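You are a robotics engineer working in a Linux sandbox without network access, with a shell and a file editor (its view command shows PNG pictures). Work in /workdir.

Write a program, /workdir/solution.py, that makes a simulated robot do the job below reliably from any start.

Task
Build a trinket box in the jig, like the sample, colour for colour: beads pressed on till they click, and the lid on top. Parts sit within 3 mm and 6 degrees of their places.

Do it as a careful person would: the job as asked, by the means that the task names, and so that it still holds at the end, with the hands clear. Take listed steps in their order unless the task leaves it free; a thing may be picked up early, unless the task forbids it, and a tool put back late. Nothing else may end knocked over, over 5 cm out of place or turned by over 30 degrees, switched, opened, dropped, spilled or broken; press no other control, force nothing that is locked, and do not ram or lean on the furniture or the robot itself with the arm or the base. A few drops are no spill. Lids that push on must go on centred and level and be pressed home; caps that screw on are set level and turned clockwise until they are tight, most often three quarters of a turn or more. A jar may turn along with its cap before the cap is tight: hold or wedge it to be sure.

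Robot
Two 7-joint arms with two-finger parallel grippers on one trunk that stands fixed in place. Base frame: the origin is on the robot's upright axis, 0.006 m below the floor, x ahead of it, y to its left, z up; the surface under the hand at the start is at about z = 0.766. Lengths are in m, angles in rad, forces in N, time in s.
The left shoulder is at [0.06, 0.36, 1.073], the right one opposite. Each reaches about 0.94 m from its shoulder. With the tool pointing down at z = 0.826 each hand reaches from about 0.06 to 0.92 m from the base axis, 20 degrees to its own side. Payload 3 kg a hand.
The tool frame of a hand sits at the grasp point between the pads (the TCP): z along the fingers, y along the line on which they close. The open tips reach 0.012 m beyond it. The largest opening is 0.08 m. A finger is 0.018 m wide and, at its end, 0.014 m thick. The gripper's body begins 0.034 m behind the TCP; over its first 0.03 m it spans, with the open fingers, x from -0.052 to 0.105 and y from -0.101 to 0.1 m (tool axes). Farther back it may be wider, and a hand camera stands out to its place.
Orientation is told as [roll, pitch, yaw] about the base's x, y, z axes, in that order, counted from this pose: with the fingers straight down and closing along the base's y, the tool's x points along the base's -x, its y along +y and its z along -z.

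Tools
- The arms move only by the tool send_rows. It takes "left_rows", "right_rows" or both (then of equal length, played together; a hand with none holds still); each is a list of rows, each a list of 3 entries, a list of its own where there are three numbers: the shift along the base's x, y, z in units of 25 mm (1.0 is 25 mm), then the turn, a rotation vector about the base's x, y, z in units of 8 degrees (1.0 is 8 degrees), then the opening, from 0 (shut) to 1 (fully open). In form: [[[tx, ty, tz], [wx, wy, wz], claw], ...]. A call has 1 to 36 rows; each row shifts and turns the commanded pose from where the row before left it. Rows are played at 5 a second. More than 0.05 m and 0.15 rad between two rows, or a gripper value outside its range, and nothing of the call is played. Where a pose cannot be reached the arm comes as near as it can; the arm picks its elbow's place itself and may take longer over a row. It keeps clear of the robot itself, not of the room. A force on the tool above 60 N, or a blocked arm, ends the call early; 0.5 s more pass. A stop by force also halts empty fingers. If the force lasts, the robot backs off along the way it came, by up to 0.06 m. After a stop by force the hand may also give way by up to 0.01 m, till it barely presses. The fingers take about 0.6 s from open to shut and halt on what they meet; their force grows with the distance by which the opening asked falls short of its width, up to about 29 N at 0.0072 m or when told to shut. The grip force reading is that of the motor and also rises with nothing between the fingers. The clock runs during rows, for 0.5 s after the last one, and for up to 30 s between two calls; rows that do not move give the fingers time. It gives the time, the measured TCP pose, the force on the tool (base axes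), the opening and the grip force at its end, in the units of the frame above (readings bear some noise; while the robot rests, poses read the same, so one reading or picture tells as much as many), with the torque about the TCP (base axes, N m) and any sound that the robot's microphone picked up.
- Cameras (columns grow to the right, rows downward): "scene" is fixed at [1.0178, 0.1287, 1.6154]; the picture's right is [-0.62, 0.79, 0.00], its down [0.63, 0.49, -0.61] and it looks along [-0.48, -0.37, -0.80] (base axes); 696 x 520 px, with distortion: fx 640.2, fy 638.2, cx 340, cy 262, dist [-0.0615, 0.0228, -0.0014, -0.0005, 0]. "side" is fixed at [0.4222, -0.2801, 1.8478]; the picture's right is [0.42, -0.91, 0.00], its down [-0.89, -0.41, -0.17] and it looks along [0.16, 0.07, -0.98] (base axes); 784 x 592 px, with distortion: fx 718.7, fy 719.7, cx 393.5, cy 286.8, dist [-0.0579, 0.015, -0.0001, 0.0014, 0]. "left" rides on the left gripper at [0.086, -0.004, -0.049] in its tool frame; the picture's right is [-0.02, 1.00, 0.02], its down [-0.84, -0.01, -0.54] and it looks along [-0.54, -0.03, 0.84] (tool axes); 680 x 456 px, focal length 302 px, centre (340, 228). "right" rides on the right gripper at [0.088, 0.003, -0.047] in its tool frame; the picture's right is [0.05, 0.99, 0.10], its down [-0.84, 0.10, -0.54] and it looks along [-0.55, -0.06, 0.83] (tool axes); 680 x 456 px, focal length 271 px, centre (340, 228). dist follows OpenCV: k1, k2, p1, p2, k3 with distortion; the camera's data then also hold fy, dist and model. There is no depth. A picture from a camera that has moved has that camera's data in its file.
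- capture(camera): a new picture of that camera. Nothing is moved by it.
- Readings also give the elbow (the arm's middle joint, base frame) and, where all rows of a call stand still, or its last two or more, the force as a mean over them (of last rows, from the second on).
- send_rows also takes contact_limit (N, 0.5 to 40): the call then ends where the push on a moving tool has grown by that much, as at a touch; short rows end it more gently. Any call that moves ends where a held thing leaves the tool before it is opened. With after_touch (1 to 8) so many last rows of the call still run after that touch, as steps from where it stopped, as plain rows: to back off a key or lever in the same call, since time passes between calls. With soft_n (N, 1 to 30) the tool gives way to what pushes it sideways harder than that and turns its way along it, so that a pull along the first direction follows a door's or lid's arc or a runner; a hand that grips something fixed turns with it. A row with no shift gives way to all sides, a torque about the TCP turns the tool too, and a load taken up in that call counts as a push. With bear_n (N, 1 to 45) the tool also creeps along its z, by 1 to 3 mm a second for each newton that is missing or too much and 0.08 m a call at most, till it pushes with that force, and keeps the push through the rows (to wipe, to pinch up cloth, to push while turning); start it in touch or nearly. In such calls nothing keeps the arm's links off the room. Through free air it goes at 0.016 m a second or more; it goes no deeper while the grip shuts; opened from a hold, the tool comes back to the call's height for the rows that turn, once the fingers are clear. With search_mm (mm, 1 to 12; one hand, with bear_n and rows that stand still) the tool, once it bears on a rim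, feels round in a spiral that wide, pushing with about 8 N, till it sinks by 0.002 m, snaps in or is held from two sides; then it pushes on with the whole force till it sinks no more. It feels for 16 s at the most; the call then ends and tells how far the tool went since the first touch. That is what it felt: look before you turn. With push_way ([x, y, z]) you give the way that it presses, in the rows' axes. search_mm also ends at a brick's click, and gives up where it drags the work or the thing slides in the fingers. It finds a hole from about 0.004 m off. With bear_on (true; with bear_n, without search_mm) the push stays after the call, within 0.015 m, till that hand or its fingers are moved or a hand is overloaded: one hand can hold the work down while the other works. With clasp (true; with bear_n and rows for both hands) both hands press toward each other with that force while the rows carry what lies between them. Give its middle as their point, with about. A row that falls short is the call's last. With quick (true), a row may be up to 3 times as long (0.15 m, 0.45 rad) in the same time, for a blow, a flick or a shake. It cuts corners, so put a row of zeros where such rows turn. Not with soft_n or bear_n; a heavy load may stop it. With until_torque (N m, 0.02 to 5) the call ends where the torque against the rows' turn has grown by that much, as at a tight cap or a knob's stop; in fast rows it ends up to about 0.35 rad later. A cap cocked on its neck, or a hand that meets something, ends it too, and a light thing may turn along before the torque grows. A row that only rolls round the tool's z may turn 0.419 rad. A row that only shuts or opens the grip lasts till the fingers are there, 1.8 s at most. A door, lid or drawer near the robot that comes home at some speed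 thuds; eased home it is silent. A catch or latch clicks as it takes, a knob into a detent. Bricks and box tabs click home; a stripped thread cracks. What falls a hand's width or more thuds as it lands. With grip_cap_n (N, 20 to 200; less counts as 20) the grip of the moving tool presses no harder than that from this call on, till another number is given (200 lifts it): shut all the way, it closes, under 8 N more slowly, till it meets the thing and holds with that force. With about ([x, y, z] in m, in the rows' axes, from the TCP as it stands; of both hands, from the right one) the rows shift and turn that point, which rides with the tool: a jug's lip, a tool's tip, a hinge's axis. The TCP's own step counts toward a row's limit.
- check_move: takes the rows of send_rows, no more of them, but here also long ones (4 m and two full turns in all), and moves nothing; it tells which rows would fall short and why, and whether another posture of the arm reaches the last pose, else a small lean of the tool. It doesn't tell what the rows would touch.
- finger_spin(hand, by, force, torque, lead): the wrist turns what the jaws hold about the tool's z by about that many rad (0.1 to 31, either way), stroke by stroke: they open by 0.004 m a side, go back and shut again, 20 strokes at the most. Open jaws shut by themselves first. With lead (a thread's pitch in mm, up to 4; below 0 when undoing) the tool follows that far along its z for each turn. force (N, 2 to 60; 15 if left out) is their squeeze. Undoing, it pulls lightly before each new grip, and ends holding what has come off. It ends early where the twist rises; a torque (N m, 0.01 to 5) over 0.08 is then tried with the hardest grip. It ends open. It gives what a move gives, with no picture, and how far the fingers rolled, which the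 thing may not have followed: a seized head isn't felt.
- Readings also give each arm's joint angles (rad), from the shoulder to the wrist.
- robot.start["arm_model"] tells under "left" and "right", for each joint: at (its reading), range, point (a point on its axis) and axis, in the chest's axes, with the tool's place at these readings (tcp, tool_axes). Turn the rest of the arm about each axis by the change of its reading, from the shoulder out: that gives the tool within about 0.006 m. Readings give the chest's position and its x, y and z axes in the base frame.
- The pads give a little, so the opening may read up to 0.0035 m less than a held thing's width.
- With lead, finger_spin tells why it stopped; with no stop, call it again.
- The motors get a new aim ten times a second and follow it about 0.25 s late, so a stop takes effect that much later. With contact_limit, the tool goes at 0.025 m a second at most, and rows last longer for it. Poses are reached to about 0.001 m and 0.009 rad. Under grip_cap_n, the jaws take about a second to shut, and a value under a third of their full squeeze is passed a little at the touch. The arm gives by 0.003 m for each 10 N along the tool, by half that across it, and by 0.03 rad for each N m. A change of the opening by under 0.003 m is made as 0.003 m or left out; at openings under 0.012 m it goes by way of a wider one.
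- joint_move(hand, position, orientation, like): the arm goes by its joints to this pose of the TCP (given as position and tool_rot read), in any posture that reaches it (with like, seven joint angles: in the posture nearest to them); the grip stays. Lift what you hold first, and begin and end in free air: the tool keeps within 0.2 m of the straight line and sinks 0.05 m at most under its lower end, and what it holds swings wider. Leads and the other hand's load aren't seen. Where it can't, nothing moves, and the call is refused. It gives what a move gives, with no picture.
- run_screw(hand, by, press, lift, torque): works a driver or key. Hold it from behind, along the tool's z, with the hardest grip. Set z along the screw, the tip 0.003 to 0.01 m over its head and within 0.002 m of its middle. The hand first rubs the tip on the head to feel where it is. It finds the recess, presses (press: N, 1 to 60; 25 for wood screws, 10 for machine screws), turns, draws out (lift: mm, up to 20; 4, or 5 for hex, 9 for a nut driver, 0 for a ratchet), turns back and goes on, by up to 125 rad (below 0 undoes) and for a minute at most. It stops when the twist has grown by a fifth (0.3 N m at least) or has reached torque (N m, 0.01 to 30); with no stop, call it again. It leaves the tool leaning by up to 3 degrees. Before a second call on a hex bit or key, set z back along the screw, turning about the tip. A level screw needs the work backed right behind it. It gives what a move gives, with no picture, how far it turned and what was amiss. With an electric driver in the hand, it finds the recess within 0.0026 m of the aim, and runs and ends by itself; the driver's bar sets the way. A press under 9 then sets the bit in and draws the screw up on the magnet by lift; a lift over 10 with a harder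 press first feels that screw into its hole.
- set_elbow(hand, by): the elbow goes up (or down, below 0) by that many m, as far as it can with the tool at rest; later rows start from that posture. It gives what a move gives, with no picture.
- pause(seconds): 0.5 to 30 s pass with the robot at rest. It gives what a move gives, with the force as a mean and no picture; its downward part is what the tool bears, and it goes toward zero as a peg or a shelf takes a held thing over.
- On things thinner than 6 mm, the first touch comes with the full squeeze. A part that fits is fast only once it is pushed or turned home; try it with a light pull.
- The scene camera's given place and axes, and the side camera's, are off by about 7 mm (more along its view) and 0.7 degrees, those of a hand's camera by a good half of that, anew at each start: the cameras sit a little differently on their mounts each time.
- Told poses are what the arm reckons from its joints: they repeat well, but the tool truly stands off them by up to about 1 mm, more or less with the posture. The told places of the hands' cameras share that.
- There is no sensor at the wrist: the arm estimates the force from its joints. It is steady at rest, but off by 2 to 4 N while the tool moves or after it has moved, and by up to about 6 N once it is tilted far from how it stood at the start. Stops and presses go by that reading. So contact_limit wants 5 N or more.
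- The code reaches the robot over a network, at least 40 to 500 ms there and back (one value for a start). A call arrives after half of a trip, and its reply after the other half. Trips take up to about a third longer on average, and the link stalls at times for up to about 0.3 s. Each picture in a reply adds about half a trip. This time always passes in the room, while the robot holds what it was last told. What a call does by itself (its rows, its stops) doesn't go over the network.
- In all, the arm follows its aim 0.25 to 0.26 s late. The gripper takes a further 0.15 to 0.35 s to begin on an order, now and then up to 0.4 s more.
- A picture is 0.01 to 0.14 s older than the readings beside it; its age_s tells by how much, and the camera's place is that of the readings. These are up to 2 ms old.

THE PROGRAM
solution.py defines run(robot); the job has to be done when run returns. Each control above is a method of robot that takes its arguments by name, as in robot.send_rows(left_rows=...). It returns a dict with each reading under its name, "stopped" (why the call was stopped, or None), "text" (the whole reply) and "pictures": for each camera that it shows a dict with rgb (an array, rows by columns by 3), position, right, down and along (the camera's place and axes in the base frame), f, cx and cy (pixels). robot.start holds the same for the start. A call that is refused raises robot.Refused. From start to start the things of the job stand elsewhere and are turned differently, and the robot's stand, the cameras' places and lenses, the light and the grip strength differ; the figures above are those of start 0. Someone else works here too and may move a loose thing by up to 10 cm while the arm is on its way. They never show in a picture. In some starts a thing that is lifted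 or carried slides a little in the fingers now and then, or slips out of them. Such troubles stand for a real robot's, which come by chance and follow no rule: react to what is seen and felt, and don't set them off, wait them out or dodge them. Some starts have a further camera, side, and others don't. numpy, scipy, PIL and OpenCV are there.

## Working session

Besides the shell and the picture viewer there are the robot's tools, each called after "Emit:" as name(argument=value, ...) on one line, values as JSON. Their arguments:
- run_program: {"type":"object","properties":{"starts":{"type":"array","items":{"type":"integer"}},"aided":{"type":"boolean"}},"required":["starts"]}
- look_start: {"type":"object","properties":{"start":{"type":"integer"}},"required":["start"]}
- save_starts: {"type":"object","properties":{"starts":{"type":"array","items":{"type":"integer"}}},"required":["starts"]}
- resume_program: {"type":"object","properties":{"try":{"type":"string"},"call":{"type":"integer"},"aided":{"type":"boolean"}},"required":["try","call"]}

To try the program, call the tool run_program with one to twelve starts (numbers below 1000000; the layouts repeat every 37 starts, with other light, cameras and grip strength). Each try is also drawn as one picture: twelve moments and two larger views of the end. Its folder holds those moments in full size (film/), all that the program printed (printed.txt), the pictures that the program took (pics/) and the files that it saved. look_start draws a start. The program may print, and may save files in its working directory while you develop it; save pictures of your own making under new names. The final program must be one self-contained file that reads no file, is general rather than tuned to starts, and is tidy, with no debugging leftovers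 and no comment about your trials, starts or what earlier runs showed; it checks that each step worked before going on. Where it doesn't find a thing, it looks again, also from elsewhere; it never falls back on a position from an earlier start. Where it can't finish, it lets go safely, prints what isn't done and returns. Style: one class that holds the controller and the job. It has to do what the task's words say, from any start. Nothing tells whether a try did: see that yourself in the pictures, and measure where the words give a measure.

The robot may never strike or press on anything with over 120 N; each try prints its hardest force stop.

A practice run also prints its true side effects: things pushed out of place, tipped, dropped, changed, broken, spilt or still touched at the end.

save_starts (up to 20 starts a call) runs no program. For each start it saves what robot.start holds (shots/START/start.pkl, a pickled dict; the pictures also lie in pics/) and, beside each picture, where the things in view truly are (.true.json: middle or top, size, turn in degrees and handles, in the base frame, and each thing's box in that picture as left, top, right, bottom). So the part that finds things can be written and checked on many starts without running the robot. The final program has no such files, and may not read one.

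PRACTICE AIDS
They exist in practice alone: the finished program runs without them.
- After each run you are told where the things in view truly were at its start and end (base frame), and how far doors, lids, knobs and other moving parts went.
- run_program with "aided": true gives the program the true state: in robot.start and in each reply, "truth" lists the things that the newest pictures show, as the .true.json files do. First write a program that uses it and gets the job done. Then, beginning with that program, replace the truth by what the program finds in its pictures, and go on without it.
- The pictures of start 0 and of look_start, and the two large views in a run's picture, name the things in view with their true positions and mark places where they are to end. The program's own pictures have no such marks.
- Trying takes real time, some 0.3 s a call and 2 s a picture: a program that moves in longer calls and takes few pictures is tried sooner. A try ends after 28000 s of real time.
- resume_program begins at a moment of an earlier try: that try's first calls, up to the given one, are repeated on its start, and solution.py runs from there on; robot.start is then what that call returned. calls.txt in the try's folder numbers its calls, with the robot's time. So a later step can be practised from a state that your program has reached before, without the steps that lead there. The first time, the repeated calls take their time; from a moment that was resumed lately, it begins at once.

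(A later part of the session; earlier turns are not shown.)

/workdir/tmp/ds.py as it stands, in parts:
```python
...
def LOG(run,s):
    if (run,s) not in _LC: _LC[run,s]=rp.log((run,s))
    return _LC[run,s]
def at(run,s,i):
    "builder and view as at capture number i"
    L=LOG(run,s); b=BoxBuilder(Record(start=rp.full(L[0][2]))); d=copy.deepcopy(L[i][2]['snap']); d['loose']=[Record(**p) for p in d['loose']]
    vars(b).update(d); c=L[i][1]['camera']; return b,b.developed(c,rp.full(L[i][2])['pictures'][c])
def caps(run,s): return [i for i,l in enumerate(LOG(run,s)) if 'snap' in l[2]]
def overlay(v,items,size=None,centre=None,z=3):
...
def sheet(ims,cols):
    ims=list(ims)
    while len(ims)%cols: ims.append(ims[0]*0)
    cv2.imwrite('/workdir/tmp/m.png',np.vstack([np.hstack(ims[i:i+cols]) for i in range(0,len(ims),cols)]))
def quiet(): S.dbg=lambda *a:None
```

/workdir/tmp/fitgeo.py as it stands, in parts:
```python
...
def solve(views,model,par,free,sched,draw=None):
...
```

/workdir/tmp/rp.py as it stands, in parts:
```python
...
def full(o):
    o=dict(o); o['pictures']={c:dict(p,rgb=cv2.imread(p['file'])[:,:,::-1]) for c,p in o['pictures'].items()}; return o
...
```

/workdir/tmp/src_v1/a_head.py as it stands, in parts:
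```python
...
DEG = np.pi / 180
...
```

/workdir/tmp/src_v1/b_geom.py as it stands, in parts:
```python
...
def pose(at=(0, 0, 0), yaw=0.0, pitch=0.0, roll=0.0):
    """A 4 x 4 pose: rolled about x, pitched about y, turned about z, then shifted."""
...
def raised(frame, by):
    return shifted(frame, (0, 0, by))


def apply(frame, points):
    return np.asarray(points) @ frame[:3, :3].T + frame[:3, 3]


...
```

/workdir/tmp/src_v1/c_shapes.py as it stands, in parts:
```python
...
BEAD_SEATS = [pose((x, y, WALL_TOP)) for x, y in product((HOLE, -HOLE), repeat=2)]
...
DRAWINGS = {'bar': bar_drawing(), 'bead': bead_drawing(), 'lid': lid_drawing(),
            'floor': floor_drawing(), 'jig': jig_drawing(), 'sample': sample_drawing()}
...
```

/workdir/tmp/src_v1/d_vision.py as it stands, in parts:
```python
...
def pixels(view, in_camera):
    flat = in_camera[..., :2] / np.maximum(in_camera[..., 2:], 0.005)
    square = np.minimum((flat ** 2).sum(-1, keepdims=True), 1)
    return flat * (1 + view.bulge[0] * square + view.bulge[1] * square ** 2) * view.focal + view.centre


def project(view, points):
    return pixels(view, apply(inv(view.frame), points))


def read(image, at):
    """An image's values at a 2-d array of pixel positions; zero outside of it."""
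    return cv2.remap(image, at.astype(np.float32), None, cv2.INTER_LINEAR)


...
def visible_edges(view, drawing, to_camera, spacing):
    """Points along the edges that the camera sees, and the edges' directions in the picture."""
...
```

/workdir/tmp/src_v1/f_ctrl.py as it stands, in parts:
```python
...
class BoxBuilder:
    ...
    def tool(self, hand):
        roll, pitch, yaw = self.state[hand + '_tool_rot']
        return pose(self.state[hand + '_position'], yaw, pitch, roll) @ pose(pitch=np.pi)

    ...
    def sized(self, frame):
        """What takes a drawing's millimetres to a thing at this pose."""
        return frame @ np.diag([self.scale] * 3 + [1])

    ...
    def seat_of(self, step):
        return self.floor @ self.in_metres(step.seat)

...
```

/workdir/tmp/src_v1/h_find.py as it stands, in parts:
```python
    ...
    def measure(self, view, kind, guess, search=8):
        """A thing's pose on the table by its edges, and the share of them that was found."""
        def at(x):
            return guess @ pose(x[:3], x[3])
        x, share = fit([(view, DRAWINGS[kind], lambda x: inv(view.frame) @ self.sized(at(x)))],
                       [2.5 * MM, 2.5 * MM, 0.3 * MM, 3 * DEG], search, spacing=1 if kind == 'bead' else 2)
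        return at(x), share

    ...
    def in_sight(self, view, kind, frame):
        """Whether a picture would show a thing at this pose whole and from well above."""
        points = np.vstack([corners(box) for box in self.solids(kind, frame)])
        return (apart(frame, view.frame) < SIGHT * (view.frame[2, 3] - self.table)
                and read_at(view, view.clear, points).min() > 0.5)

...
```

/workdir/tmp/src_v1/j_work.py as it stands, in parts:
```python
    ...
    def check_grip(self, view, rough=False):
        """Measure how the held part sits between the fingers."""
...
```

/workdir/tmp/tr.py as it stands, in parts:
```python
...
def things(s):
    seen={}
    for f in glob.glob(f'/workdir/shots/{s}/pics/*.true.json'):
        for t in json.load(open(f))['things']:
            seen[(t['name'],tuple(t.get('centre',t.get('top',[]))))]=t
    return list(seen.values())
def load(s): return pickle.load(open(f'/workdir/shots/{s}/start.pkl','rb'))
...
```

```bash
cd /workdir && cat src/j_work.py src/dev.py build.sh tmp/ds.py
```

```text
    # ------------------------------------------------------------ handling parts

    def take(self, plan):
        """Take a part off the table and lift it."""
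        hand, part = plan.hand, plan.part
        self.claw[hand] = plan.take.opening / FULL_GAP
        self.travel(hand, raised(plan.take.tool, 0.09))
        if self.lower(hand, plan.take.tool) > 3 * MM:
            raise Mishap(f'something was in the way to the {part.kind}')
        self.set_gap(hand, 0)
        dbg('gap', self.gap(hand), 'tool err', (self.tool(hand) - plan.take.tool)[:3, 3] * 1000)
        if not -5 * MM < self.gap(hand) - GRIP_WIDTH[part.kind] * self.scale < MM:
            self.set_gap(hand, plan.take.opening)
            raise Mishap(f'the fingers missed the {part.kind}')
        self.held = Record(hand=hand, kind=part.kind, colour=part.colour, pose=inv(self.tool(hand)) @ plan.take.part)
        self.loose = [other for other in self.loose if other is not part]
        self.rise(hand)

    def let_go(self, opening):
        hand, self.held = self.held.hand, None
        self.set_gap(hand, opening)
        self.rise(hand)

    def check_grip(self, view, rough=False):
        """Measure how the held part sits between the fingers."""
        held = self.held
        if self.gap(held.hand) < 5 * MM:
            raise Mishap(f'the {held.kind} slipped out')
        guess = held.pose
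        if rough and held.kind == 'bar':
            guess = inv(view.tool) @ self.by_holes(view, view.tool @ guess, 14, 1)[0]

        def at(x):
            return pose(x[:3]) @ guess @ pose((0, 0, 0), *x[3:])
        x, share = fit([(view, DRAWINGS[held.kind], lambda x: inv(self.mount[held.hand]) @ self.sized(at(x)))],
                       PLAY[held.kind], search=16 if rough else 8, spacing=0.7 if held.kind == 'bead' else 1.5)
        change = inv(held.pose) @ at(x)
        dbg('in hand', round(share, 2), (change[:3, 3] * 1000).round(2), (Rotation.from_matrix(change[:3, :3]).as_rotvec() / DEG).round(2))
        if share > 0.4:
            held.pose = at(x)
        view.in_front += [(middle, half + 2 * MM) for middle, half in self.solids(held.kind, inv(self.mount[held.hand]) @ held.pose)]
        return share > 0.4

    def check_floor(self, view):
        """Measure where the floor lies in the jig, as this hand sees it."""
        drawing = assembled([(DRAWINGS['floor'], pose())] + [(bar_drawing(drilled=False) if step.kind == 'bar'
                                                              else DRAWINGS[step.kind], step.seat) for step in self.built])
        x, share = fit([(view, drawing, lambda x: inv(view.frame) @ self.sized(self.floor @ pose(x[:3], x[3])))],
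                       [1.2 * MM, 1.2 * MM, 0.7 * MM, 0.7 * DEG], search=8)
        dbg('floor', round(share, 2), (x[:3] * 1000).round(2), round(x[3] / DEG, 2))
        if share > 0.4:
            self.floor = self.floor @ pose(x[:3], x[3])
        return share > 0.4

    def put_down(self, put):
        hand, held = self.held.hand, self.held
        self.travel(hand, raised(put.tool, 0.09))
        self.check_grip(self.look(hand), rough=True)
        self.lower(hand, raised(put.part, 0.5 * MM) @ inv(held.pose))
        self.loose.append(Record(kind=held.kind, colour=held.colour, pose=put.part, upright=True, share=0, view=None))
        self.let_go(put.opening)

    def install(self, step, way):
        """Line the held part up over its seat and lower it onto it."""
        hand, entry = self.held.hand, self.entry_height(step)

        def tool_at(height):
            return raised(self.seat_of(step), height) @ way.tilt @ inv(self.held.pose)

        self.travel(hand, tool_at(entry + 0.03))
        view = self.look(hand)
        self.check_grip(view, rough=True)
        self.check_floor(view)
        for _ in range(3):
            self.move(hand, tool_at(entry + HOVER), 0.008, rest=3)
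            view = self.look(hand)
            self.check_grip(view)
            self.check_floor(view)
            dbg('hover off', ((self.tool(hand) - tool_at(entry + HOVER))[:3, 3] * 1000).round(2))
            if apart(self.tool(hand), tool_at(0)) < MM:
                break
        self.move(hand, tool_at(entry + 2 * MM), rest=1)
        depth = TIP_DEPTH if way.rolled else 8 * MM
        short = self.lower(hand, tool_at(entry - depth), stride=2 * MM)
        dbg('entered', round(short * 1000, 1), self.state[hand + '_ft_force'], self.state['stopped'])
        view = self.look(hand)
        self.check_grip(view)
        self.check_floor(view)
        if not way.rolled:
            short = self.lower(hand, tool_at(way.slide - (0 if way.slide else 1.5 * MM)))
            dbg('lowered', round(short * 1000, 1), self.state[hand + '_ft_force'], self.state['stopped'])
        tool = self.tool(hand)
        if step.kind == 'bead':
            self.held = None
            self.set_gap(hand, 0.023)
            self.move(hand, raised(tool, 0.025), rest=1)
            self.look(hand)
            self.set_gap(hand, 0)
            top = self.seat_of(step)[:3, 3] + (0, 0, 0.009)
            tool = shifted(tool, top - apply(tool, (0, 0, 0.012 + 0.0085)))
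            self.move(hand, raised(tool, 0.009), rest=1)
            for k in range(8, -16, -2):
                self.follow(hand, [raised(tool, k * MM)], 1)
                dbg('press', k, ((self.tool(hand) - tool)[:3, 3] * 1000).round(1), self.state[hand + '_ft_force'], self.state['stopped'], [l for l in self.state['text'].split('\n') if 'ound' in l or 'click' in l])
                if self.state[hand + '_ft_force'][2] > 42: break
            self.rise(hand)
        else:
            self.let_go(GRIP_WIDTH[step.kind] * self.scale + RELEASE)
        self.claw[hand] = 1
        self.look_at(hand, self.floor[:3, 3] + (0, 0, 0.04), tool_pose((0, 0, 0), yaw_of(tool), 10 * DEG), 0.16)

    # ------------------------------------------------------------ the job

    def plan_for(self, step, fittings, walls):
        """What to do next for a step: take a part to its seat, or first lay one where it can be taken."""
        for part in self.loose:
            if apart(part.pose, self.jig) < NEAR_JIG and len(self.built) < len(walls) and not self.takings(part, walls):
                plan = self.relay_plan(part)
                if plan.cost < np.inf:
                    return plan
        parts = [part for part in self.loose if (part.kind, part.colour) == (step.kind, step.colour)]
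        plans = [self.direct_plan(part, fittings, self.obstacles(part.pose, part)) for part in parts]
        if all(plan.cost > DETOUR for plan in plans):
            plans += [self.relay_plan(part, fittings) for part in parts]
        return min((plan for plan in plans if plan.cost < np.inf), default=None,
                   key=lambda plan: plan.cost + 10 * apart(plan.part.pose, self.jig) - 2 * (plan.part.view is self.last_view))

    def do_step(self, step, walls):
        fittings = self.fittings(step)
        for _ in range(12):
            plan = self.plan_for(step, fittings, walls)
            if plan is None:
                dbg('no plan')
                return False
            dbg('plan', step.kind, step.colour, len(self.built), plan.part.kind, plan.hand, plan.grip.name, round(plan.cost, 1), plan.part.pose[:2, 3], 'direct' if plan.fit else 'relay')
            try:
                if plan.part.view is not self.last_view:
                    self.claw[plan.hand] = 1
                    point = plan.part.pose[:3, 3]
                    self.notice(self.look_at(plan.hand, point, tool_pose(point, yaw_of(plan.take.tool), 18 * DEG)))
                    continue
                self.take(plan)
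                if plan.fit is None:
                    self.put_down(plan.put)
                    continue
                self.install(step, plan.fit)
                return True
            except Mishap as mishap:
                print(len(self.built), mishap)
                dbg('MISHAP', mishap)
                self.held = None
                self.rise(plan.hand)
                self.claw[plan.hand] = 1
                self.survey()
        return False

    def build(self):
        near = self.jig_candidates([self.developed(*item) for item in self.robot.start['pictures'].items()])[0]
        self.calibrate('left', near)
        views = self.survey(['left'])
        order = self.read_sample(views)
        self.calibrate('right', self.jig)
        views += self.survey(['right'])
        self.clutter = self.clutter_in(views)
        dbg(order, [(p.kind, p.colour) for p in self.loose])
        walls = [Record(kind='bar', colour=colour, seat=bar_seat(layer, side))
                 for layer, colour in enumerate(order) for side in (-1, 1)]
        beads = [Record(kind='bead', colour=None, seat=seat) for seat in BEAD_SEATS]
        for step in walls + beads + [Record(kind='lid', colour=None, seat=LID_SEAT)]:
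            if not self.do_step(step, walls):
                print('not done', len(self.built))
                break
            self.built.append(step)
        for hand in SIDE:
            self.park(hand)


def run(robot):
    BoxBuilder(robot).build()


import pickle as _pickle, time as _time
class _Recorder:
    def __init__(s, robot):
        s._r = robot; s.start = robot.start; s.Refused = robot.Refused; s._log = [('start', {}, s._slim(robot.start))]
    def _slim(s, o):
        o = dict(o); o['pictures'] = {c: {k: v for k, v in p.items() if k != 'rgb'} for c, p in o.get('pictures', {}).items()}; return o
    def __getattr__(s, name):
        def call(**kw):
            o = getattr(s._r, name)(**kw); s._log.append((name, kw, s._slim(o))); return o
        return call
_plain_run = run
def run(robot):
    global _rec
    _rec = _Recorder(robot); t = _time.time(); c = _time.process_time()
    try: _plain_run(_rec)
    finally:
        _pickle.dump(_rec._log, open('log.pkl', 'wb')); open('dbg.txt', 'w').write('\n'.join(_dbg) + '\n'); print('real', round(_time.time() - t), 'cpu', round(_time.process_time() - c))
_dbg = []; _rec = None
def dbg(*a):
    s = ' '.join(str(np.round(v, 4).tolist()) if isinstance(v, (float, np.ndarray, np.floating)) else str(v) for v in a)
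    if _rec is None: print(s)
    else: _dbg.append(f'[{len(_rec._log) - 1}] ' + s)
import copy as _copy
_plain_look = BoxBuilder.look
def _snap(b):
    d = {k: v for k, v in vars(b).items() if k in ('mount', 'scale', 'table', 'jig', 'floor', 'sample', 'held', 'built', 'claw', 'aim', 'working')}
    d = _copy.deepcopy(d); d['loose'] = [dict(vars(p), view=None) for p in b.loose]; d['clutter'] = b.clutter
    d['state'] = {k: v for k, v in b.state.items() if k != 'pictures'}
    return d
def _look(b, camera):
    v = _plain_look(b, camera)
    if _rec is not None: _rec._log[-1][2]['snap'] = _snap(b)
    elif hasattr(b.robot, 'L') and isinstance(b.robot.L, list): b.robot.L[b.robot.i][2]['snap'] = _snap(b)
    return v
BoxBuilder.look = _look
#!/bin/bash
cd /workdir; cat src/[a-z]_*.py > solution.py; for f in "$@"; do cat $f >> solution.py; done; python3 -c "import solution"
import sys,time,pickle; sys.path.insert(0,'/workdir'); sys.path.insert(0,'/workdir/tmp')
import tr, rp; import solution as S; from solution import *
cv2.setNumThreads(1)
np.set_printoptions(precision=2,suppress=True,linewidth=200)
ALL=(0,1,3,4,6,8,10,11,12,13,17,19)
def ds(s):
    r=rp.Replay((6,s)); b=BoxBuilder(r); cal=pickle.load(open(f'/workdir/tmp/cal{s}.pkl','rb'))
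    for h in SIDE: b.mount[h]=cal[h][0]
    _,b.jig,b.scale=cal['right']; b.floor=b.jig; b.table=b.jig[2,3]
    caps=[(k['camera'],rp.full(o)['pictures'][k['camera']]) for n,k,o in r.L if n=='capture']
    V=[b.developed(c,p) for c,p in caps]
    return b,V
import copy,os
_LC={}
def LOG(run,s):
    if (run,s) not in _LC: _LC[run,s]=rp.log((run,s))
    return _LC[run,s]
def at(run,s,i):
    "builder and view as at capture number i"
    L=LOG(run,s); b=BoxBuilder(Record(start=rp.full(L[0][2]))); d=copy.deepcopy(L[i][2]['snap']); d['loose']=[Record(**p) for p in d['loose']]
    vars(b).update(d); c=L[i][1]['camera']; return b,b.developed(c,rp.full(L[i][2])['pictures'][c])
def caps(run,s): return [i for i,l in enumerate(LOG(run,s)) if 'snap' in l[2]]
def overlay(v,items,size=None,centre=None,z=3):
    "items: (drawing, drawing->world)"
    im=cv2.resize(np.clip(v.rgb[:,:,::-1],0,255).astype(np.uint8),None,fx=z,fy=z,interpolation=cv2.INTER_CUBIC); A=[]
    for (d,T),col in zip(items,[(255,0,0),(0,0,255),(0,255,255)]*9):
        P,_=visible_edges(v,d,inv(v.frame)@T,1.5); uv=project(v,apply(T,P)); A.append(uv)
        for u in uv: cv2.circle(im,tuple(((u+0.5)*z-0.5).round().astype(int).tolist()),1,col,-1)
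    if size:
        c=(np.vstack(A).mean(0) if centre is None else np.array(centre))*z; im=cv2.getRectSubPix(im,(int(size[0]*z),int(size[1]*z)),tuple(map(float,c)))
    return im
def sheet(ims,cols):
    ims=list(ims)
    while len(ims)%cols: ims.append(ims[0]*0)
    cv2.imwrite('/workdir/tmp/m.png',np.vstack([np.hstack(ims[i:i+cols]) for i in range(0,len(ims),cols)]))
def quiet(): S.dbg=lambda *a:None
```

```bash
cd /workdir && ls runs | tail -20 && ls runs/009_start22 runs/009_start22/film && cat tmp/tr.py tmp/t10.py tmp/show.py && cat runs/009_start22/dbg.txt | cut -c1-170 | tail -90
```

```text
006_start0
006_start1
006_start10
006_start11
006_start12
006_start13
006_start17
006_start19
006_start3
006_start4
006_start6
006_start8
007_start0
007_start3
008_start1
008_start22
008_start4
009_start1
009_start22
009_start4
runs/009_start22:
calls.txt
dbg.txt
film
film.png
log.pkl
pics
printed.txt
solution.py

runs/009_start22/film:
00_0s.png
01_27s.png
02_59s.png
03_92s.png
04_128s.png
05_174s.png
06_237s.png
07_301s.png
08_382s.png
09_477s.png
10_591s.png
11_727s.png
import json,glob,pickle
def things(s):
    seen={}
    for f in glob.glob(f'/workdir/shots/{s}/pics/*.true.json'):
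        for t in json.load(open(f))['things']:
            seen[(t['name'],tuple(t.get('centre',t.get('top',[]))))]=t
    return list(seen.values())
def load(s): return pickle.load(open(f'/workdir/shots/{s}/start.pkl','rb'))
import numpy as np, cv2
def proj(p,X):
    X=np.asarray(X,float); R=np.array([p['right'],p['down'],p['along']]); c=(X-p['position'])@R.T
    z=np.maximum(c[...,2],1e-6); x=c[...,0]/z; y=c[...,1]/z
    if 'dist' in p:
        k1,k2,p1,p2,k3=p['dist']; r2=x*x+y*y; k=1+k1*r2+k2*r2**2+k3*r2**3
        x,y=x*k+2*p1*x*y+p2*(r2+2*x*x), y*k+p1*(r2+2*y*y)+2*p2*x*y
    return np.stack([p['f']*x+p['cx'],p.get('fy',p['f'])*y+p['cy']],-1)
def top(p,z,x0,x1,y0,y1,res):
    xs=np.arange(x1,x0,-res); ys=np.arange(y1,y0,-res)
    G=np.stack(list(np.meshgrid(xs,ys,indexing='ij'))+[np.full((len(xs),len(ys)),z)],-1)
    uv=proj(p,G).astype(np.float32)
    return cv2.remap(p['rgb'],uv[...,0],uv[...,1],cv2.INTER_LINEAR)
JIG={0:(0.642,-0.235,-5),2:(0.77,-0.138,3),4:(0.805,-0.094,4),11:(0.833,-0.13,-1),13:(0.824,-0.168,-3),14:(0.783,-0.155,-7),16:(0.79,-0.15,-7),24:(0.783,-0.265,-5)}
def jig(s):
    if s in JIG: return JIG[s]
    t=[t for t in things(s) if 'floor' in t['name']][0]; return (t['centre'][0],t['centre'][1],t['yaw']+90)
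from ds import *
quiet(); ims=[]
for s,idx in ((22,(194,228,264,300,203)),(1,(217,251,289,323,226))):
    for i in idx:
        b,v=at(9,s,i)
        if b.held:
            f=list(v.in_front); b.check_grip(v,True); v.in_front=f; T=v.tool@b.held.pose
        else: T,_=b.measure(v,'bead',raised(b.seat_of(Record(seat=BEAD_SEATS[0])),0.001))
        ims.append(overlay(v,[(DRAWINGS['bead'],b.sized(T))],(75,90),z=4))
sheet(ims,5)
# show.py cols scale run:start:i,i,i ...
from ds import *
ims=[]; sc=float(sys.argv[2])
for a in sys.argv[3:]:
    r,s,I=a.split(':')
    for i in map(int,I.split(',')):
        L=LOG(int(r),int(s))
        while L[i][0]!='capture': i+=1
        im=cv2.resize(cv2.imread(list(L[i][2]['pictures'].values())[0]['file']),(int(680*sc),int(456*sc)),interpolation=cv2.INTER_AREA); cv2.putText(im,f'{s}:{i}',(5,18),0,0.6,(0,0,255),2); ims.append(im)
sheet(ims,int(sys.argv[1]))
[230] floor 0.68 [-0.01, -0.33, 0.27] 0.04
[230] hover off [-0.56, 0.73, -0.14]
[232] entered 0.2 [2.0, 1.9, 3.1] None
[233] in hand 0.48 [-0.09, -0.08, 0.02] [-0.0, -0.0, 0.0]
[233] floor 0.68 [-0.5, 0.05, -0.26] -0.11
[234] lowered 0.8 [4.8, 1.7, 2.5] None
[240] press 8 [-0.3, -0.3, 8.1] [2.2, 1.1, -0.4] None []
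[241] press 6 [-0.4, -0.2, 6.1] [1.7, -0.1, 0.3] None []
[242] press 4 [-0.5, -0.5, 4.3] [2.0, 0.2, 0.7] None []
[243] press 2 [-0.4, -0.2, 2.2] [2.9, 0.7, 0.5] None []
[244] press 0 [-0.2, -0.2, 1.5] [2.5, 1.3, 2.9] None []
[245] press -2 [0.2, 0.1, 1.1] [2.5, 1.4, 4.8] None []
[246] press -4 [0.7, 0.3, 0.9] [2.8, 1.9, 8.2] None []
[247] press -6 [1.2, 0.6, 0.5] [3.3, 1.7, 9.8] None []
[248] press -8 [1.7, 0.5, -0.6] [4.3, 2.6, 12.6] None []
[249] press -10 [2.0, 0.6, -0.7] [3.0, 2.5, 15.3] None []
[250] press -12 [2.5, 1.0, -1.1] [2.8, 2.5, 18.6] None []
[251] press -14 [2.7, 1.0, -1.3] [3.1, 2.8, 22.1] None []
[254] plan bead None 10 bead right (20, 2.5, 0, 0) 0.0 [0.5553, -0.0952] direct
[256] plan bead None 10 bead right (20, 2.5, 0, 0) 0.0 [0.5551, -0.0954] direct
[259] gap 0.0153 tool err [-0.46, -0.1208, 0.9878]
[262] in hand 0.43 [0.08, 0.32, 0.27] [-0.0, 0.0, 0.0]
[262] floor 0.63 [0.74, 0.39, -0.76] -0.29
[264] in hand 0.49 [-0.8, 0.15, 0.29] [-0.0, 0.0, -0.0]
[264] floor 0.57 [0.26, -0.23, -0.23] 0.04
[264] hover off [-0.78, 0.76, 1.38]
[266] in hand 0.46 [-1.03, -0.16, -0.07] [0.0, -0.0, -0.0]
[266] floor 0.58 [-0.2, 0.19, -0.06] 0.02
[266] hover off [-1.2, -0.35, 0.16]
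[268] in hand 0.42 [-0.04, 0.03, 0.06] [0.0, -0.0, 0.0]
[268] floor 0.57 [0.16, -0.01, 0.12] 0.01
[268] hover off [-0.59, 0.31, 0.3]
[270] entered 6.5 [0.5, -2.5, -0.1] stopped in row 6 (right hand): the force on the tool changed by as much as was asked; the commanded pose now lies on the row's line, a
[271] in hand 0.54 [-0.1, -0.37, 0.17] [0.0, -0.0, 0.0]
[271] floor 0.56 [0.6, -0.01, -0.01] -0.21
[272] lowered 3.2 [0.9, -1.4, 3.1] stopped in row 4 (right hand): the force on the tool changed by as much as was asked; the commanded pose now lies on the row's line, as
[278] press 8 [0.5, -0.8, 8.0] [-0.2, -0.8, 1.9] None []
[279] press 6 [0.4, -0.8, 5.8] [-0.6, -1.3, 2.7] None []
[280] press 4 [0.4, -0.9, 3.8] [0.3, 0.2, 3.1] None []
[281] press 2 [0.3, -0.7, 2.5] [0.5, 0.0, 4.9] None []
[282] press 0 [0.7, -0.6, 2.1] [0.6, -0.2, 7.0] None []
[283] press -2 [1.2, -0.9, 1.6] [1.0, -0.1, 10.2] None []
[284] press -4 [2.0, -0.4, 0.9] [2.0, -0.4, 12.1] None []
[285] press -6 [2.7, -1.0, 0.4] [2.8, 0.2, 13.2] None []
[286] press -8 [3.3, -0.6, -0.2] [2.5, -0.1, 15.2] None []
[287] press -10 [3.6, -0.5, -0.5] [2.2, -0.2, 19.3] None []
[288] press -12 [4.1, -0.4, -1.0] [2.0, -0.8, 20.5] None []
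[289] press -14 [5.0, 0.0, -1.7] [1.6, -1.0, 24.1] None []
[292] plan bead None 11 bead right (20, 2.5, 0, 0) 0.0 [0.5697, -0.3557] direct
[294] plan bead None 11 bead right (20, 2.5, 0, 0) 0.0 [0.57, -0.3548] direct
[297] gap 0.0153 tool err [-0.3494, -0.2657, 0.6767]
[300] in hand 0.44 [0.59, -0.16, 0.75] [0.0, 0.0, -0.0]
[300] floor 0.64 [-1.33, 1.0, 0.18] 0.84
[302] in hand 0.38 [-0.7, -0.05, 0.32] [0.0, -0.0, 0.0]
[302] floor 0.62 [0.07, 0.46, 0.21] 0.08
[302] hover off [0.14, -1.16, 0.65]
[304] in hand 0.45 [-1.26, -0.51, -0.2] [0.0, -0.0, 0.0]
[304] floor 0.62 [-0.01, -0.13, -0.06] -0.03
[304] hover off [-1.6, -0.66, 0.9]
[306] in hand 0.42 [-0.09, 0.06, -0.04] [-0.0, 0.0, 0.0]
[306] floor 0.65 [0.01, 0.02, 0.09] -0.02
[306] hover off [-0.48, 0.07, -0.52]
[308] entered 0.3 [1.6, -1.7, 1.3] None
[309] in hand 0.55 [-0.15, 0.19, 0.02] [-0.0, 0.0, -0.0]
[309] floor 0.66 [0.67, 0.66, 0.11] 0.26
[310] lowered 2.9 [0.9, -0.6, 1.3] stopped in row 4 (right hand): the force on the tool changed by as much as was asked; the commanded pose now lies on the row's line, as
[316] press 8 [0.0, 0.3, 7.8] [-0.7, 0.4, 0.4] None []
[317] press 6 [0.0, 0.2, 5.7] [0.5, -0.1, 1.3] None []
[318] press 4 [-0.1, 0.1, 3.5] [1.4, -0.7, 0.3] None []
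[319] press 2 [0.4, 0.1, 2.1] [0.7, -0.6, 1.8] None []
[320] press 0 [0.8, 0.1, 1.7] [0.7, -0.5, 3.5] None []
[321] press -2 [0.7, -0.0, 1.3] [1.2, -0.3, 7.1] None []
[322] press -4 [1.5, 0.2, 0.9] [1.9, -1.1, 8.9] None []
[323] press -6 [2.6, -0.0, 0.1] [2.2, -1.7, 10.2] None []
[324] press -8 [2.9, -0.2, -0.4] [2.1, -1.1, 12.8] None []
[325] press -10 [3.6, 0.2, -0.8] [2.3, -1.1, 17.1] None []
[326] press -12 [3.2, -0.0, -2.2] [2.6, -2.5, 18.3] None []
[327] press -14 [3.7, -0.0, -2.6] [2.4, -1.4, 21.8] None []
[330] plan lid None 12 lid right (10, 14, 0, 0) 0.0 [0.7756, -0.4786] direct
[332] plan lid None 12 lid right (10, 14, 0, 0) 0.0 [0.7757, -0.479] direct
[335] gap 0.016 tool err [-0.2596, 0.2738, 0.6953]
[338] in hand 0.76 [0.53, 0.44, -0.25] [0.08, -0.27, 0.06]
[338] floor 0.67 [-0.96, -1.31, -0.19] -1.16
[340] in hand 0.74 [-0.85, 0.29, 0.63] [0.4, 0.33, -0.08]
[340] floor 0.6 [-0.03, -0.34, 1.21] 0.15
[340] hover off [0.18, 0.03, -0.19]
[342] entered 0.5 [1.1, -1.0, 2.1] None
[343] in hand 0.82 [0.51, -0.22, -0.45] [-0.41, -0.22, 0.04]
[343] floor 0.6 [0.77, 0.24, -0.45] -0.21
[344] lowered 0.2 [-0.8, -0.5, 1.9] None
```

View /workdir/start0/pics/000_scene.png

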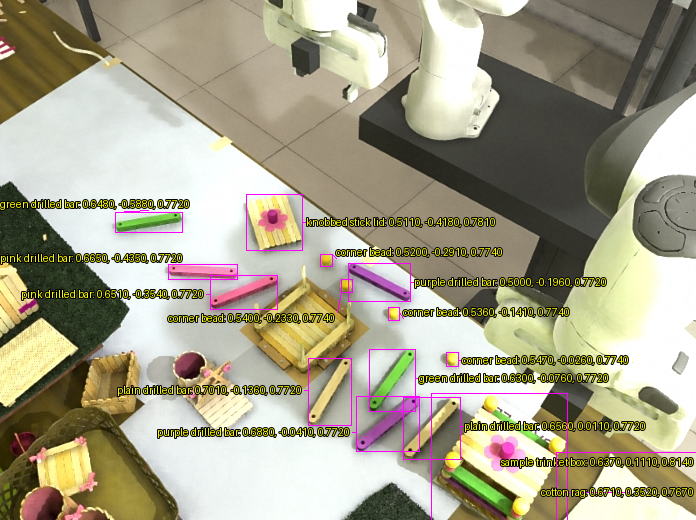

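```bash
cd /workdir/tmp && python3 -c "
import tr
for s in (22,1,4,0):
    seen=set()
    for t in tr.things(s):
        n=t['name']
        if n in seen or not any(k in n for k in ('bead','purple','lid','floor','jig')): continue
        seen.add(n); print(s,{k:v for k,v in t.items() if k!='box'})
"; cat ../runs/009_start22/printed.txt | cut -c1-200 | head; cat > t11.py <<'E'
from ds import *
quiet(); ims=[]
for s,idx in ((22,(194,228,264,300,203)),(1,(217,251,289,323,226))):
    for i in idx:
        b,v=at(9,s,i)
        T=v.tool@b.held.pose if b.held else b.seat_of(Record(seat=BEAD_SEATS[0]))
        c=project(v,apply(T,[(0,0,0.008)]))[0]
        im=cv2.getRectSubPix(np.clip(v.rgb[:,:,::-1],0,255).astype(np.uint8),(75,90),tuple(map(float,c)))
        ims.append(cv2.resize(im,None,fx=4,fy=4,interpolation=cv2.INTER_CUBIC))
sheet(ims,5)
E
python3 t11.py
```

```text
22 {'name': 'purple drilled bar', 'centre': [0.556, 0.005, 0.772], 'size': [0.109, 0.013, 0.012], 'yaw': -106.0, 'tilt': 0, 'foot_top_z': [0.766, 0.778]}
22 {'name': 'knobbed stick lid', 'centre': [0.776, -0.478, 0.781], 'size': [0.11, 0.071, 0.029], 'yaw': 36.0, 'tilt': 0, 'foot_top_z': [0.766, 0.795]}
22 {'name': 'corner bead', 'centre': [0.588, -0.061, 0.774], 'size': [0.017, 0.017, 0.016], 'yaw': -126.0, 'tilt': 0, 'foot_top_z': [0.766, 0.783]}
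22 {'name': 'dowelled stick floor', 'centre': [0.719, -0.165, 0.803], 'size': [0.11, 0.11, 0.073], 'yaw': -91.0, 'tilt': 0, 'foot_top_z': [0.766, 0.839]}
1 {'name': 'purple drilled bar', 'centre': [0.748, -0.034, 0.756], 'size': [0.107, 0.013, 0.011], 'yaw': -12.0, 'tilt': 0, 'foot_top_z': [0.75, 0.762]}
1 {'name': 'knobbed stick lid', 'centre': [0.606, -0.499, 0.764], 'size': [0.108, 0.069, 0.028], 'yaw': -142.0, 'tilt': 0, 'foot_top_z': [0.75, 0.779]}
1 {'name': 'corner bead', 'centre': [0.664, -0.101, 0.758], 'size': [0.017, 0.017, 0.016], 'yaw': 85.0, 'tilt': 0, 'foot_top_z': [0.75, 0.766]}
1 {'name': 'dowelled stick floor', 'centre': [0.708, -0.196, 0.786], 'size': [0.108, 0.108, 0.072], 'yaw': -96.0, 'tilt': 0, 'foot_top_z': [0.75, 0.822]}
4 {'name': 'purple drilled bar', 'centre': [0.887, -0.316, 0.764], 'size': [0.106, 0.013, 0.011], 'yaw': -102.0, 'tilt': 0, 'foot_top_z': [0.758, 0.77]}
4 {'name': 'knobbed stick lid', 'centre': [0.706, -0.256, 0.772], 'size': [0.106, 0.068, 0.028], 'yaw': -94.0, 'tilt': 0, 'foot_top_z': [0.758, 0.786]}
4 {'name': 'corner bead', 'centre': [0.712, 0.098, 0.766], 'size': [0.017, 0.017, 0.016], 'yaw': -170.0, 'tilt': 0, 'foot_top_z': [0.759, 0.774]}
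0 {'name': 'purple drilled bar', 'centre': [0.688, -0.041, 0.772], 'size': [0.114, 0.014, 0.012], 'yaw': -12.0, 'tilt': 0, 'foot_top_z': [0.766, 0.778]}
0 {'name': 'knobbed stick lid', 'centre': [0.511, -0.418, 0.781], 'size': [0.114, 0.074, 0.03], 'yaw': -124.0, 'tilt': 0, 'foot_top_z': [0.766, 0.796]}
0 {'name': 'corner bead', 'centre': [0.54, -0.233, 0.774], 'size': [0.018, 0.018, 0.017], 'yaw': 179.0, 'tilt': 0, 'foot_top_z': [0.766, 0.783]}
real 779 cpu 106
```

View /workdir/tmp/m.png

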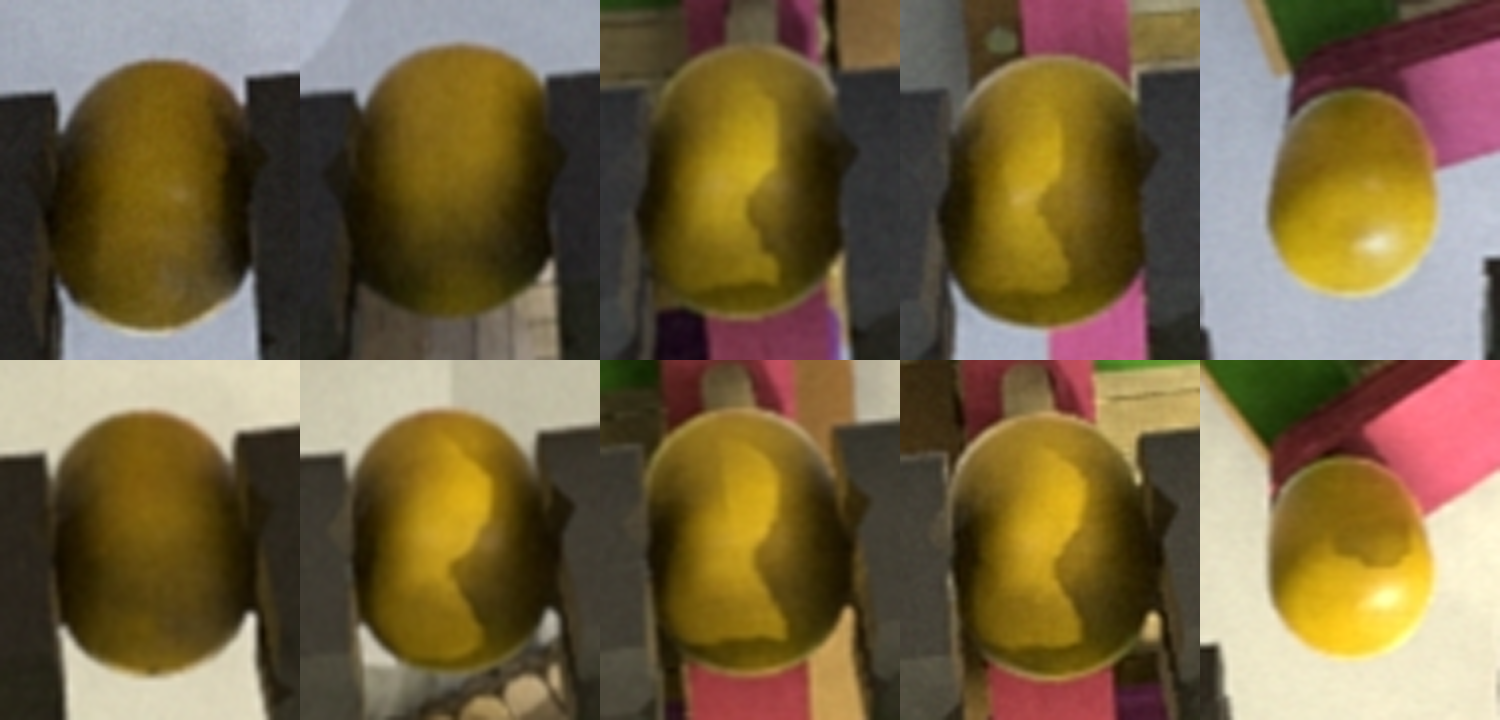

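```bash
cd /workdir/tmp && cat > t12.py <<'E'
from ds import *
quiet(); obs=[]
def tangents(v,T,b):
    "tangent planes of the silhouette: normals n (bead frame) and distances (drawing mm)"
    toc=inv(v.frame)@b.sized(T)
    P,al=visible_edges(v,DRAWINGS['bead'],toc,0.7)
    if len(P)<20: return None
    uv=pixels(v,apply(toc,P)); c=pixels(v,apply(toc,[(0,0,8.5)]))[0]
    ac=al[:,::-1]*(-1,1); ac*=np.sign(((uv-c)*ac).sum(1))[:,None]
    off=np.arange(-5,5.01,0.25); line=uv[:,None]+ac[:,None]*off[:,None]
    col=read(v.balanced,line); ch=gaussian_filter1d(col,2.5,axis=1,order=1); con=norm(ch-0.5*ch.mean(2,keepdims=True),axis=2)
    k=con.argmax(1); ok=(k>0)&(k<len(off)-1)&(read(v.colours['paper'],line)[:,-1]>0.9)
    e=uv+ac*off[k][:,None]
    def ray(p): return np.c_[(p-v.centre)/v.focal,np.ones(len(p))]
    n=np.cross(ray(e),ray(e+al)); n/=norm(n,axis=1,keepdims=True); n*=np.sign((n[:,:2]*ac).sum(1))[:,None]
    R=(inv(T)@v.frame); n=n@R[:3,:3].T; eye=R[:3,3]/b.scale
    return n[ok],(n@eye)[ok],np.degrees(np.arctan2(np.hypot(*eye[:2]),eye[2]))
for s in (22,1,4):
    TR=[np.array(t['centre']) for t in tr.things(s) if 'bead' in t['name']]
    for i in caps(9,s):
        sn=LOG(9,s)[i][2]['snap']
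        if sn['jig'] is None or i<45: continue
        b,v=at(9,s,i)
        if b.held and b.held.kind=='bead':
            t=tangents(v,v.tool@b.held.pose,b)
            if t and len(t[0])>25: obs.append(((s,i),'held',t))
        for p in b.loose:
            if p.kind=='bead' and b.in_sight(v,'bead',p.pose) and norm(p.pose[:3,3]-v.frame[:3,3])<0.33:
                T,sh=b.measure(v,'bead',p.pose)
                if sh<0.5: continue
                j=int(np.argmin([norm(q[:2]-T[:2,3]) for q in TR]))
                t=tangents(v,T,b)
                if t and len(t[0])>40: obs.append(((s,j,LOG(9,s)[i][1]['camera']),T,t,b.scale))
pickle.dump(obs,open('beadobs.pkl','wb')); print(len(obs),[o[0] for o in obs if isinstance(o[1],str)])
E
python3 t12.py; cat > t13.py <<'E'
from ds import *
obs=pickle.load(open('beadobs.pkl','rb')); keys=sorted({o[0] for o in obs},key=str); K=np.arange(-60,61,15)
A=[];y=[];W=[]; ref={}
for o in obs:
    n,d,ang=o[2]; k=keys.index(o[0]); held=isinstance(o[1],str)
    if not held:
        T=o[1]; n=n@T[:3,:3].T; ref.setdefault(o[0],T[:3,3]); d=d+n@(T[:3,3]-ref[o[0]])/o[3]
    el=np.degrees(np.arcsin(n[:,2])); a=np.zeros((len(d),len(K)+3*len(keys)))
    for j in range(len(K)): a[:,j]=np.interp(el,K,np.eye(len(K))[j])
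    a[:,len(K)+3*k:len(K)+3*k+3]=n*(1,1,1 if held else 0)
    A.append(a);y.append(d);W.append(np.full(len(d),3. if held else 1))
A=np.vstack(A);y=np.concatenate(y);W0=np.concatenate(W);W=W0
for _ in range(8):
    x=np.linalg.solve(A.T@(A*W[:,None])+np.diag([1e-6]*len(K)+[0.02]*(3*len(keys))),A.T@(W*y)); r=A@x-y; W=W0/(1+(r/0.3)**2)
print(K); print(x[:len(K)],r.std(),np.median(abs(r)))
P=DRAWINGS['bead'].edges[0][1]; print(np.array([(P[:,0]*np.cos(k*DEG)/np.cos(7.5*DEG)+P[:,2]*np.sin(k*DEG)).max() for k in K]))
print('centred',x[:len(K)]-8.5*np.sin(K*DEG)); print(np.histogram([o[2][2] for o in obs],range(0,70,10))[0])
for k,p in zip(keys,x[len(K):].reshape(-1,3)): print(k,p,sum(o[0]==k for o in obs),end='; ')
E
python3 t13.py
```

```text
152 [(22, 194), (1, 217), (1, 219), (1, 251), (1, 253), (1, 255), (1, 258)]
[-60 -45 -30 -15   0  15  30  45  60]
[ 2.31  4.66  6.07  6.96  8.6  11.57 14.1  16.03 17.66] 0.666928440865917 0.24441280116006148
[ 3.05  4.31  5.57  6.87  8.6  11.41 13.97 15.77 16.88]
centred [ 9.67 10.67 10.32  9.16  8.6   9.37  9.85 10.02 10.3 ]
[10 16 19 48 49 10]
(1, 0, 'left') [ 0.25 -0.41  0.  ] 2; (1, 0, 'right') [-0.23 -0.35  0.  ] 29; (1, 1, 'right') [-0.39 -0.1   0.  ] 19; (1, 2, 'left') [-0.01 -0.03  0.  ] 1; (1, 2, 'right') [-0.6  -0.35  0.  ] 21; (1, 217) [-1.5  -0.21  1.83] 1; (1, 219) [-2.88 -0.19  2.56] 1; (1, 251) [-1.95 -0.24  2.18] 1; (1, 253) [-1.65 -0.75  2.24] 1; (1, 255) [-2.19 -0.18  1.91] 1; (1, 258) [-1.3  -0.06  1.01] 1; (1, 3, 'left') [0.3  0.05 0.  ] 2; (1, 3, 'right') [-0.2   0.11  0.  ] 16; (22, 0, 'right') [ 0.15 -0.88  0.  ] 10; (22, 1, 'right') [-0.38  0.03  0.  ] 19; (22, 194) [-0.24  0.56  1.6 ] 1; (22, 2, 'right') [-1.17 -0.36  0.  ] 23; (22, 3, 'right') [ 0.31 -0.16  0.  ] 3; 
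```

```bash
cd /workdir && sed -i 's/profile = \[(6.1, 0).*/profile = [(6.8, 0), (8, 2.6), (8.6, 5.5), (8.8, 8.5), (8.6, 12), (7.9, 14.6), (6, 16.7), (2.5, 17.8)]/' src/c_shapes.py && ./build.sh src/dev.py && cd tmp && cat > t10.py <<'E'
from ds import *
quiet(); ims=[]
for s,idx in ((22,(194,228,264,300,203)),(1,(217,251,289,323,226))):
    for i in idx:
        b,v=at(9,s,i)
        if b.held:
            f=list(v.in_front); b.check_grip(v,True); v.in_front=f; T=v.tool@b.held.pose
        else: T,_=b.measure(v,'bead',raised(b.seat_of(Record(seat=BEAD_SEATS[0])),0.001))
        ims.append(overlay(v,[(DRAWINGS['bead'],b.sized(T))],(75,90),z=4))
sheet(ims,5)
S.dbg=lambda *a:print(*a[1:3],end=' | ')
for s in (22,1):
    first=None
    for i in caps(9,s):
        sn=LOG(9,s)[i][2]['snap']
        if sn['held'] and sn['held'].kind=='bead':
            b,v=at(9,s,i)
            if first is None: first=b.held.pose.copy(); print(); print(s,i,end=': ')
            b.held.pose=first.copy(); b.check_grip(v,True)
        else: first=None
E
python3 t10.py
```

```text
22 194: 0.85 [0.34 0.39 0.67] | 0.82 [0.41 0.36 0.61] | 0.77 [0.45 0.44 0.62] | 
22 228: 0.48 [-0.81 -0.33  0.35] | 0.48 [-0.77 -0.34  0.3 ] | 0.35 [-0.5  -0.16  0.21] | 
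22 262: 0.77 [-0.37  0.19  0.32] | 0.6 [-0.3  -0.22  0.49] | 0.64 [-0.2  -0.35  0.51] | 0.6 [-0.4  -0.23  0.6 ] | 0.53 [-0.31 -0.32  0.63] | 
22 300: 0.79 [-0.24  0.03  1.02] | 0.6 [0.14 0.   0.57] | 0.57 [0.08 0.04 0.65] | 0.51 [ 0.22 -0.01  0.5 ] | 0.61 [-0.17  0.14  0.83] | 
1 217: 0.89 [-0.98 -0.07  1.09] | 0.84 [-0.81 -0.23  0.94] | 0.85 [-0.33 -0.13  0.49] | 
1 251: 0.81 [-1.01 -0.35  0.83] | 0.69 [-0.37 -0.15  0.43] | 0.65 [-0.44 -0.16  0.49] | 0.83 [-0.51 -0.16  0.55] | 
1 287: 0.8 [-0.4  -0.03  0.41] | 0.82 [-0.32 -0.05  0.12] | 0.64 [-1.18  0.45  0.56] | 
1 321: 0.7 [0.32 0.07 0.15] | 0.72 [-0.15  0.33  0.42] | 0.73 [-0.72  0.51  0.91] | 
```

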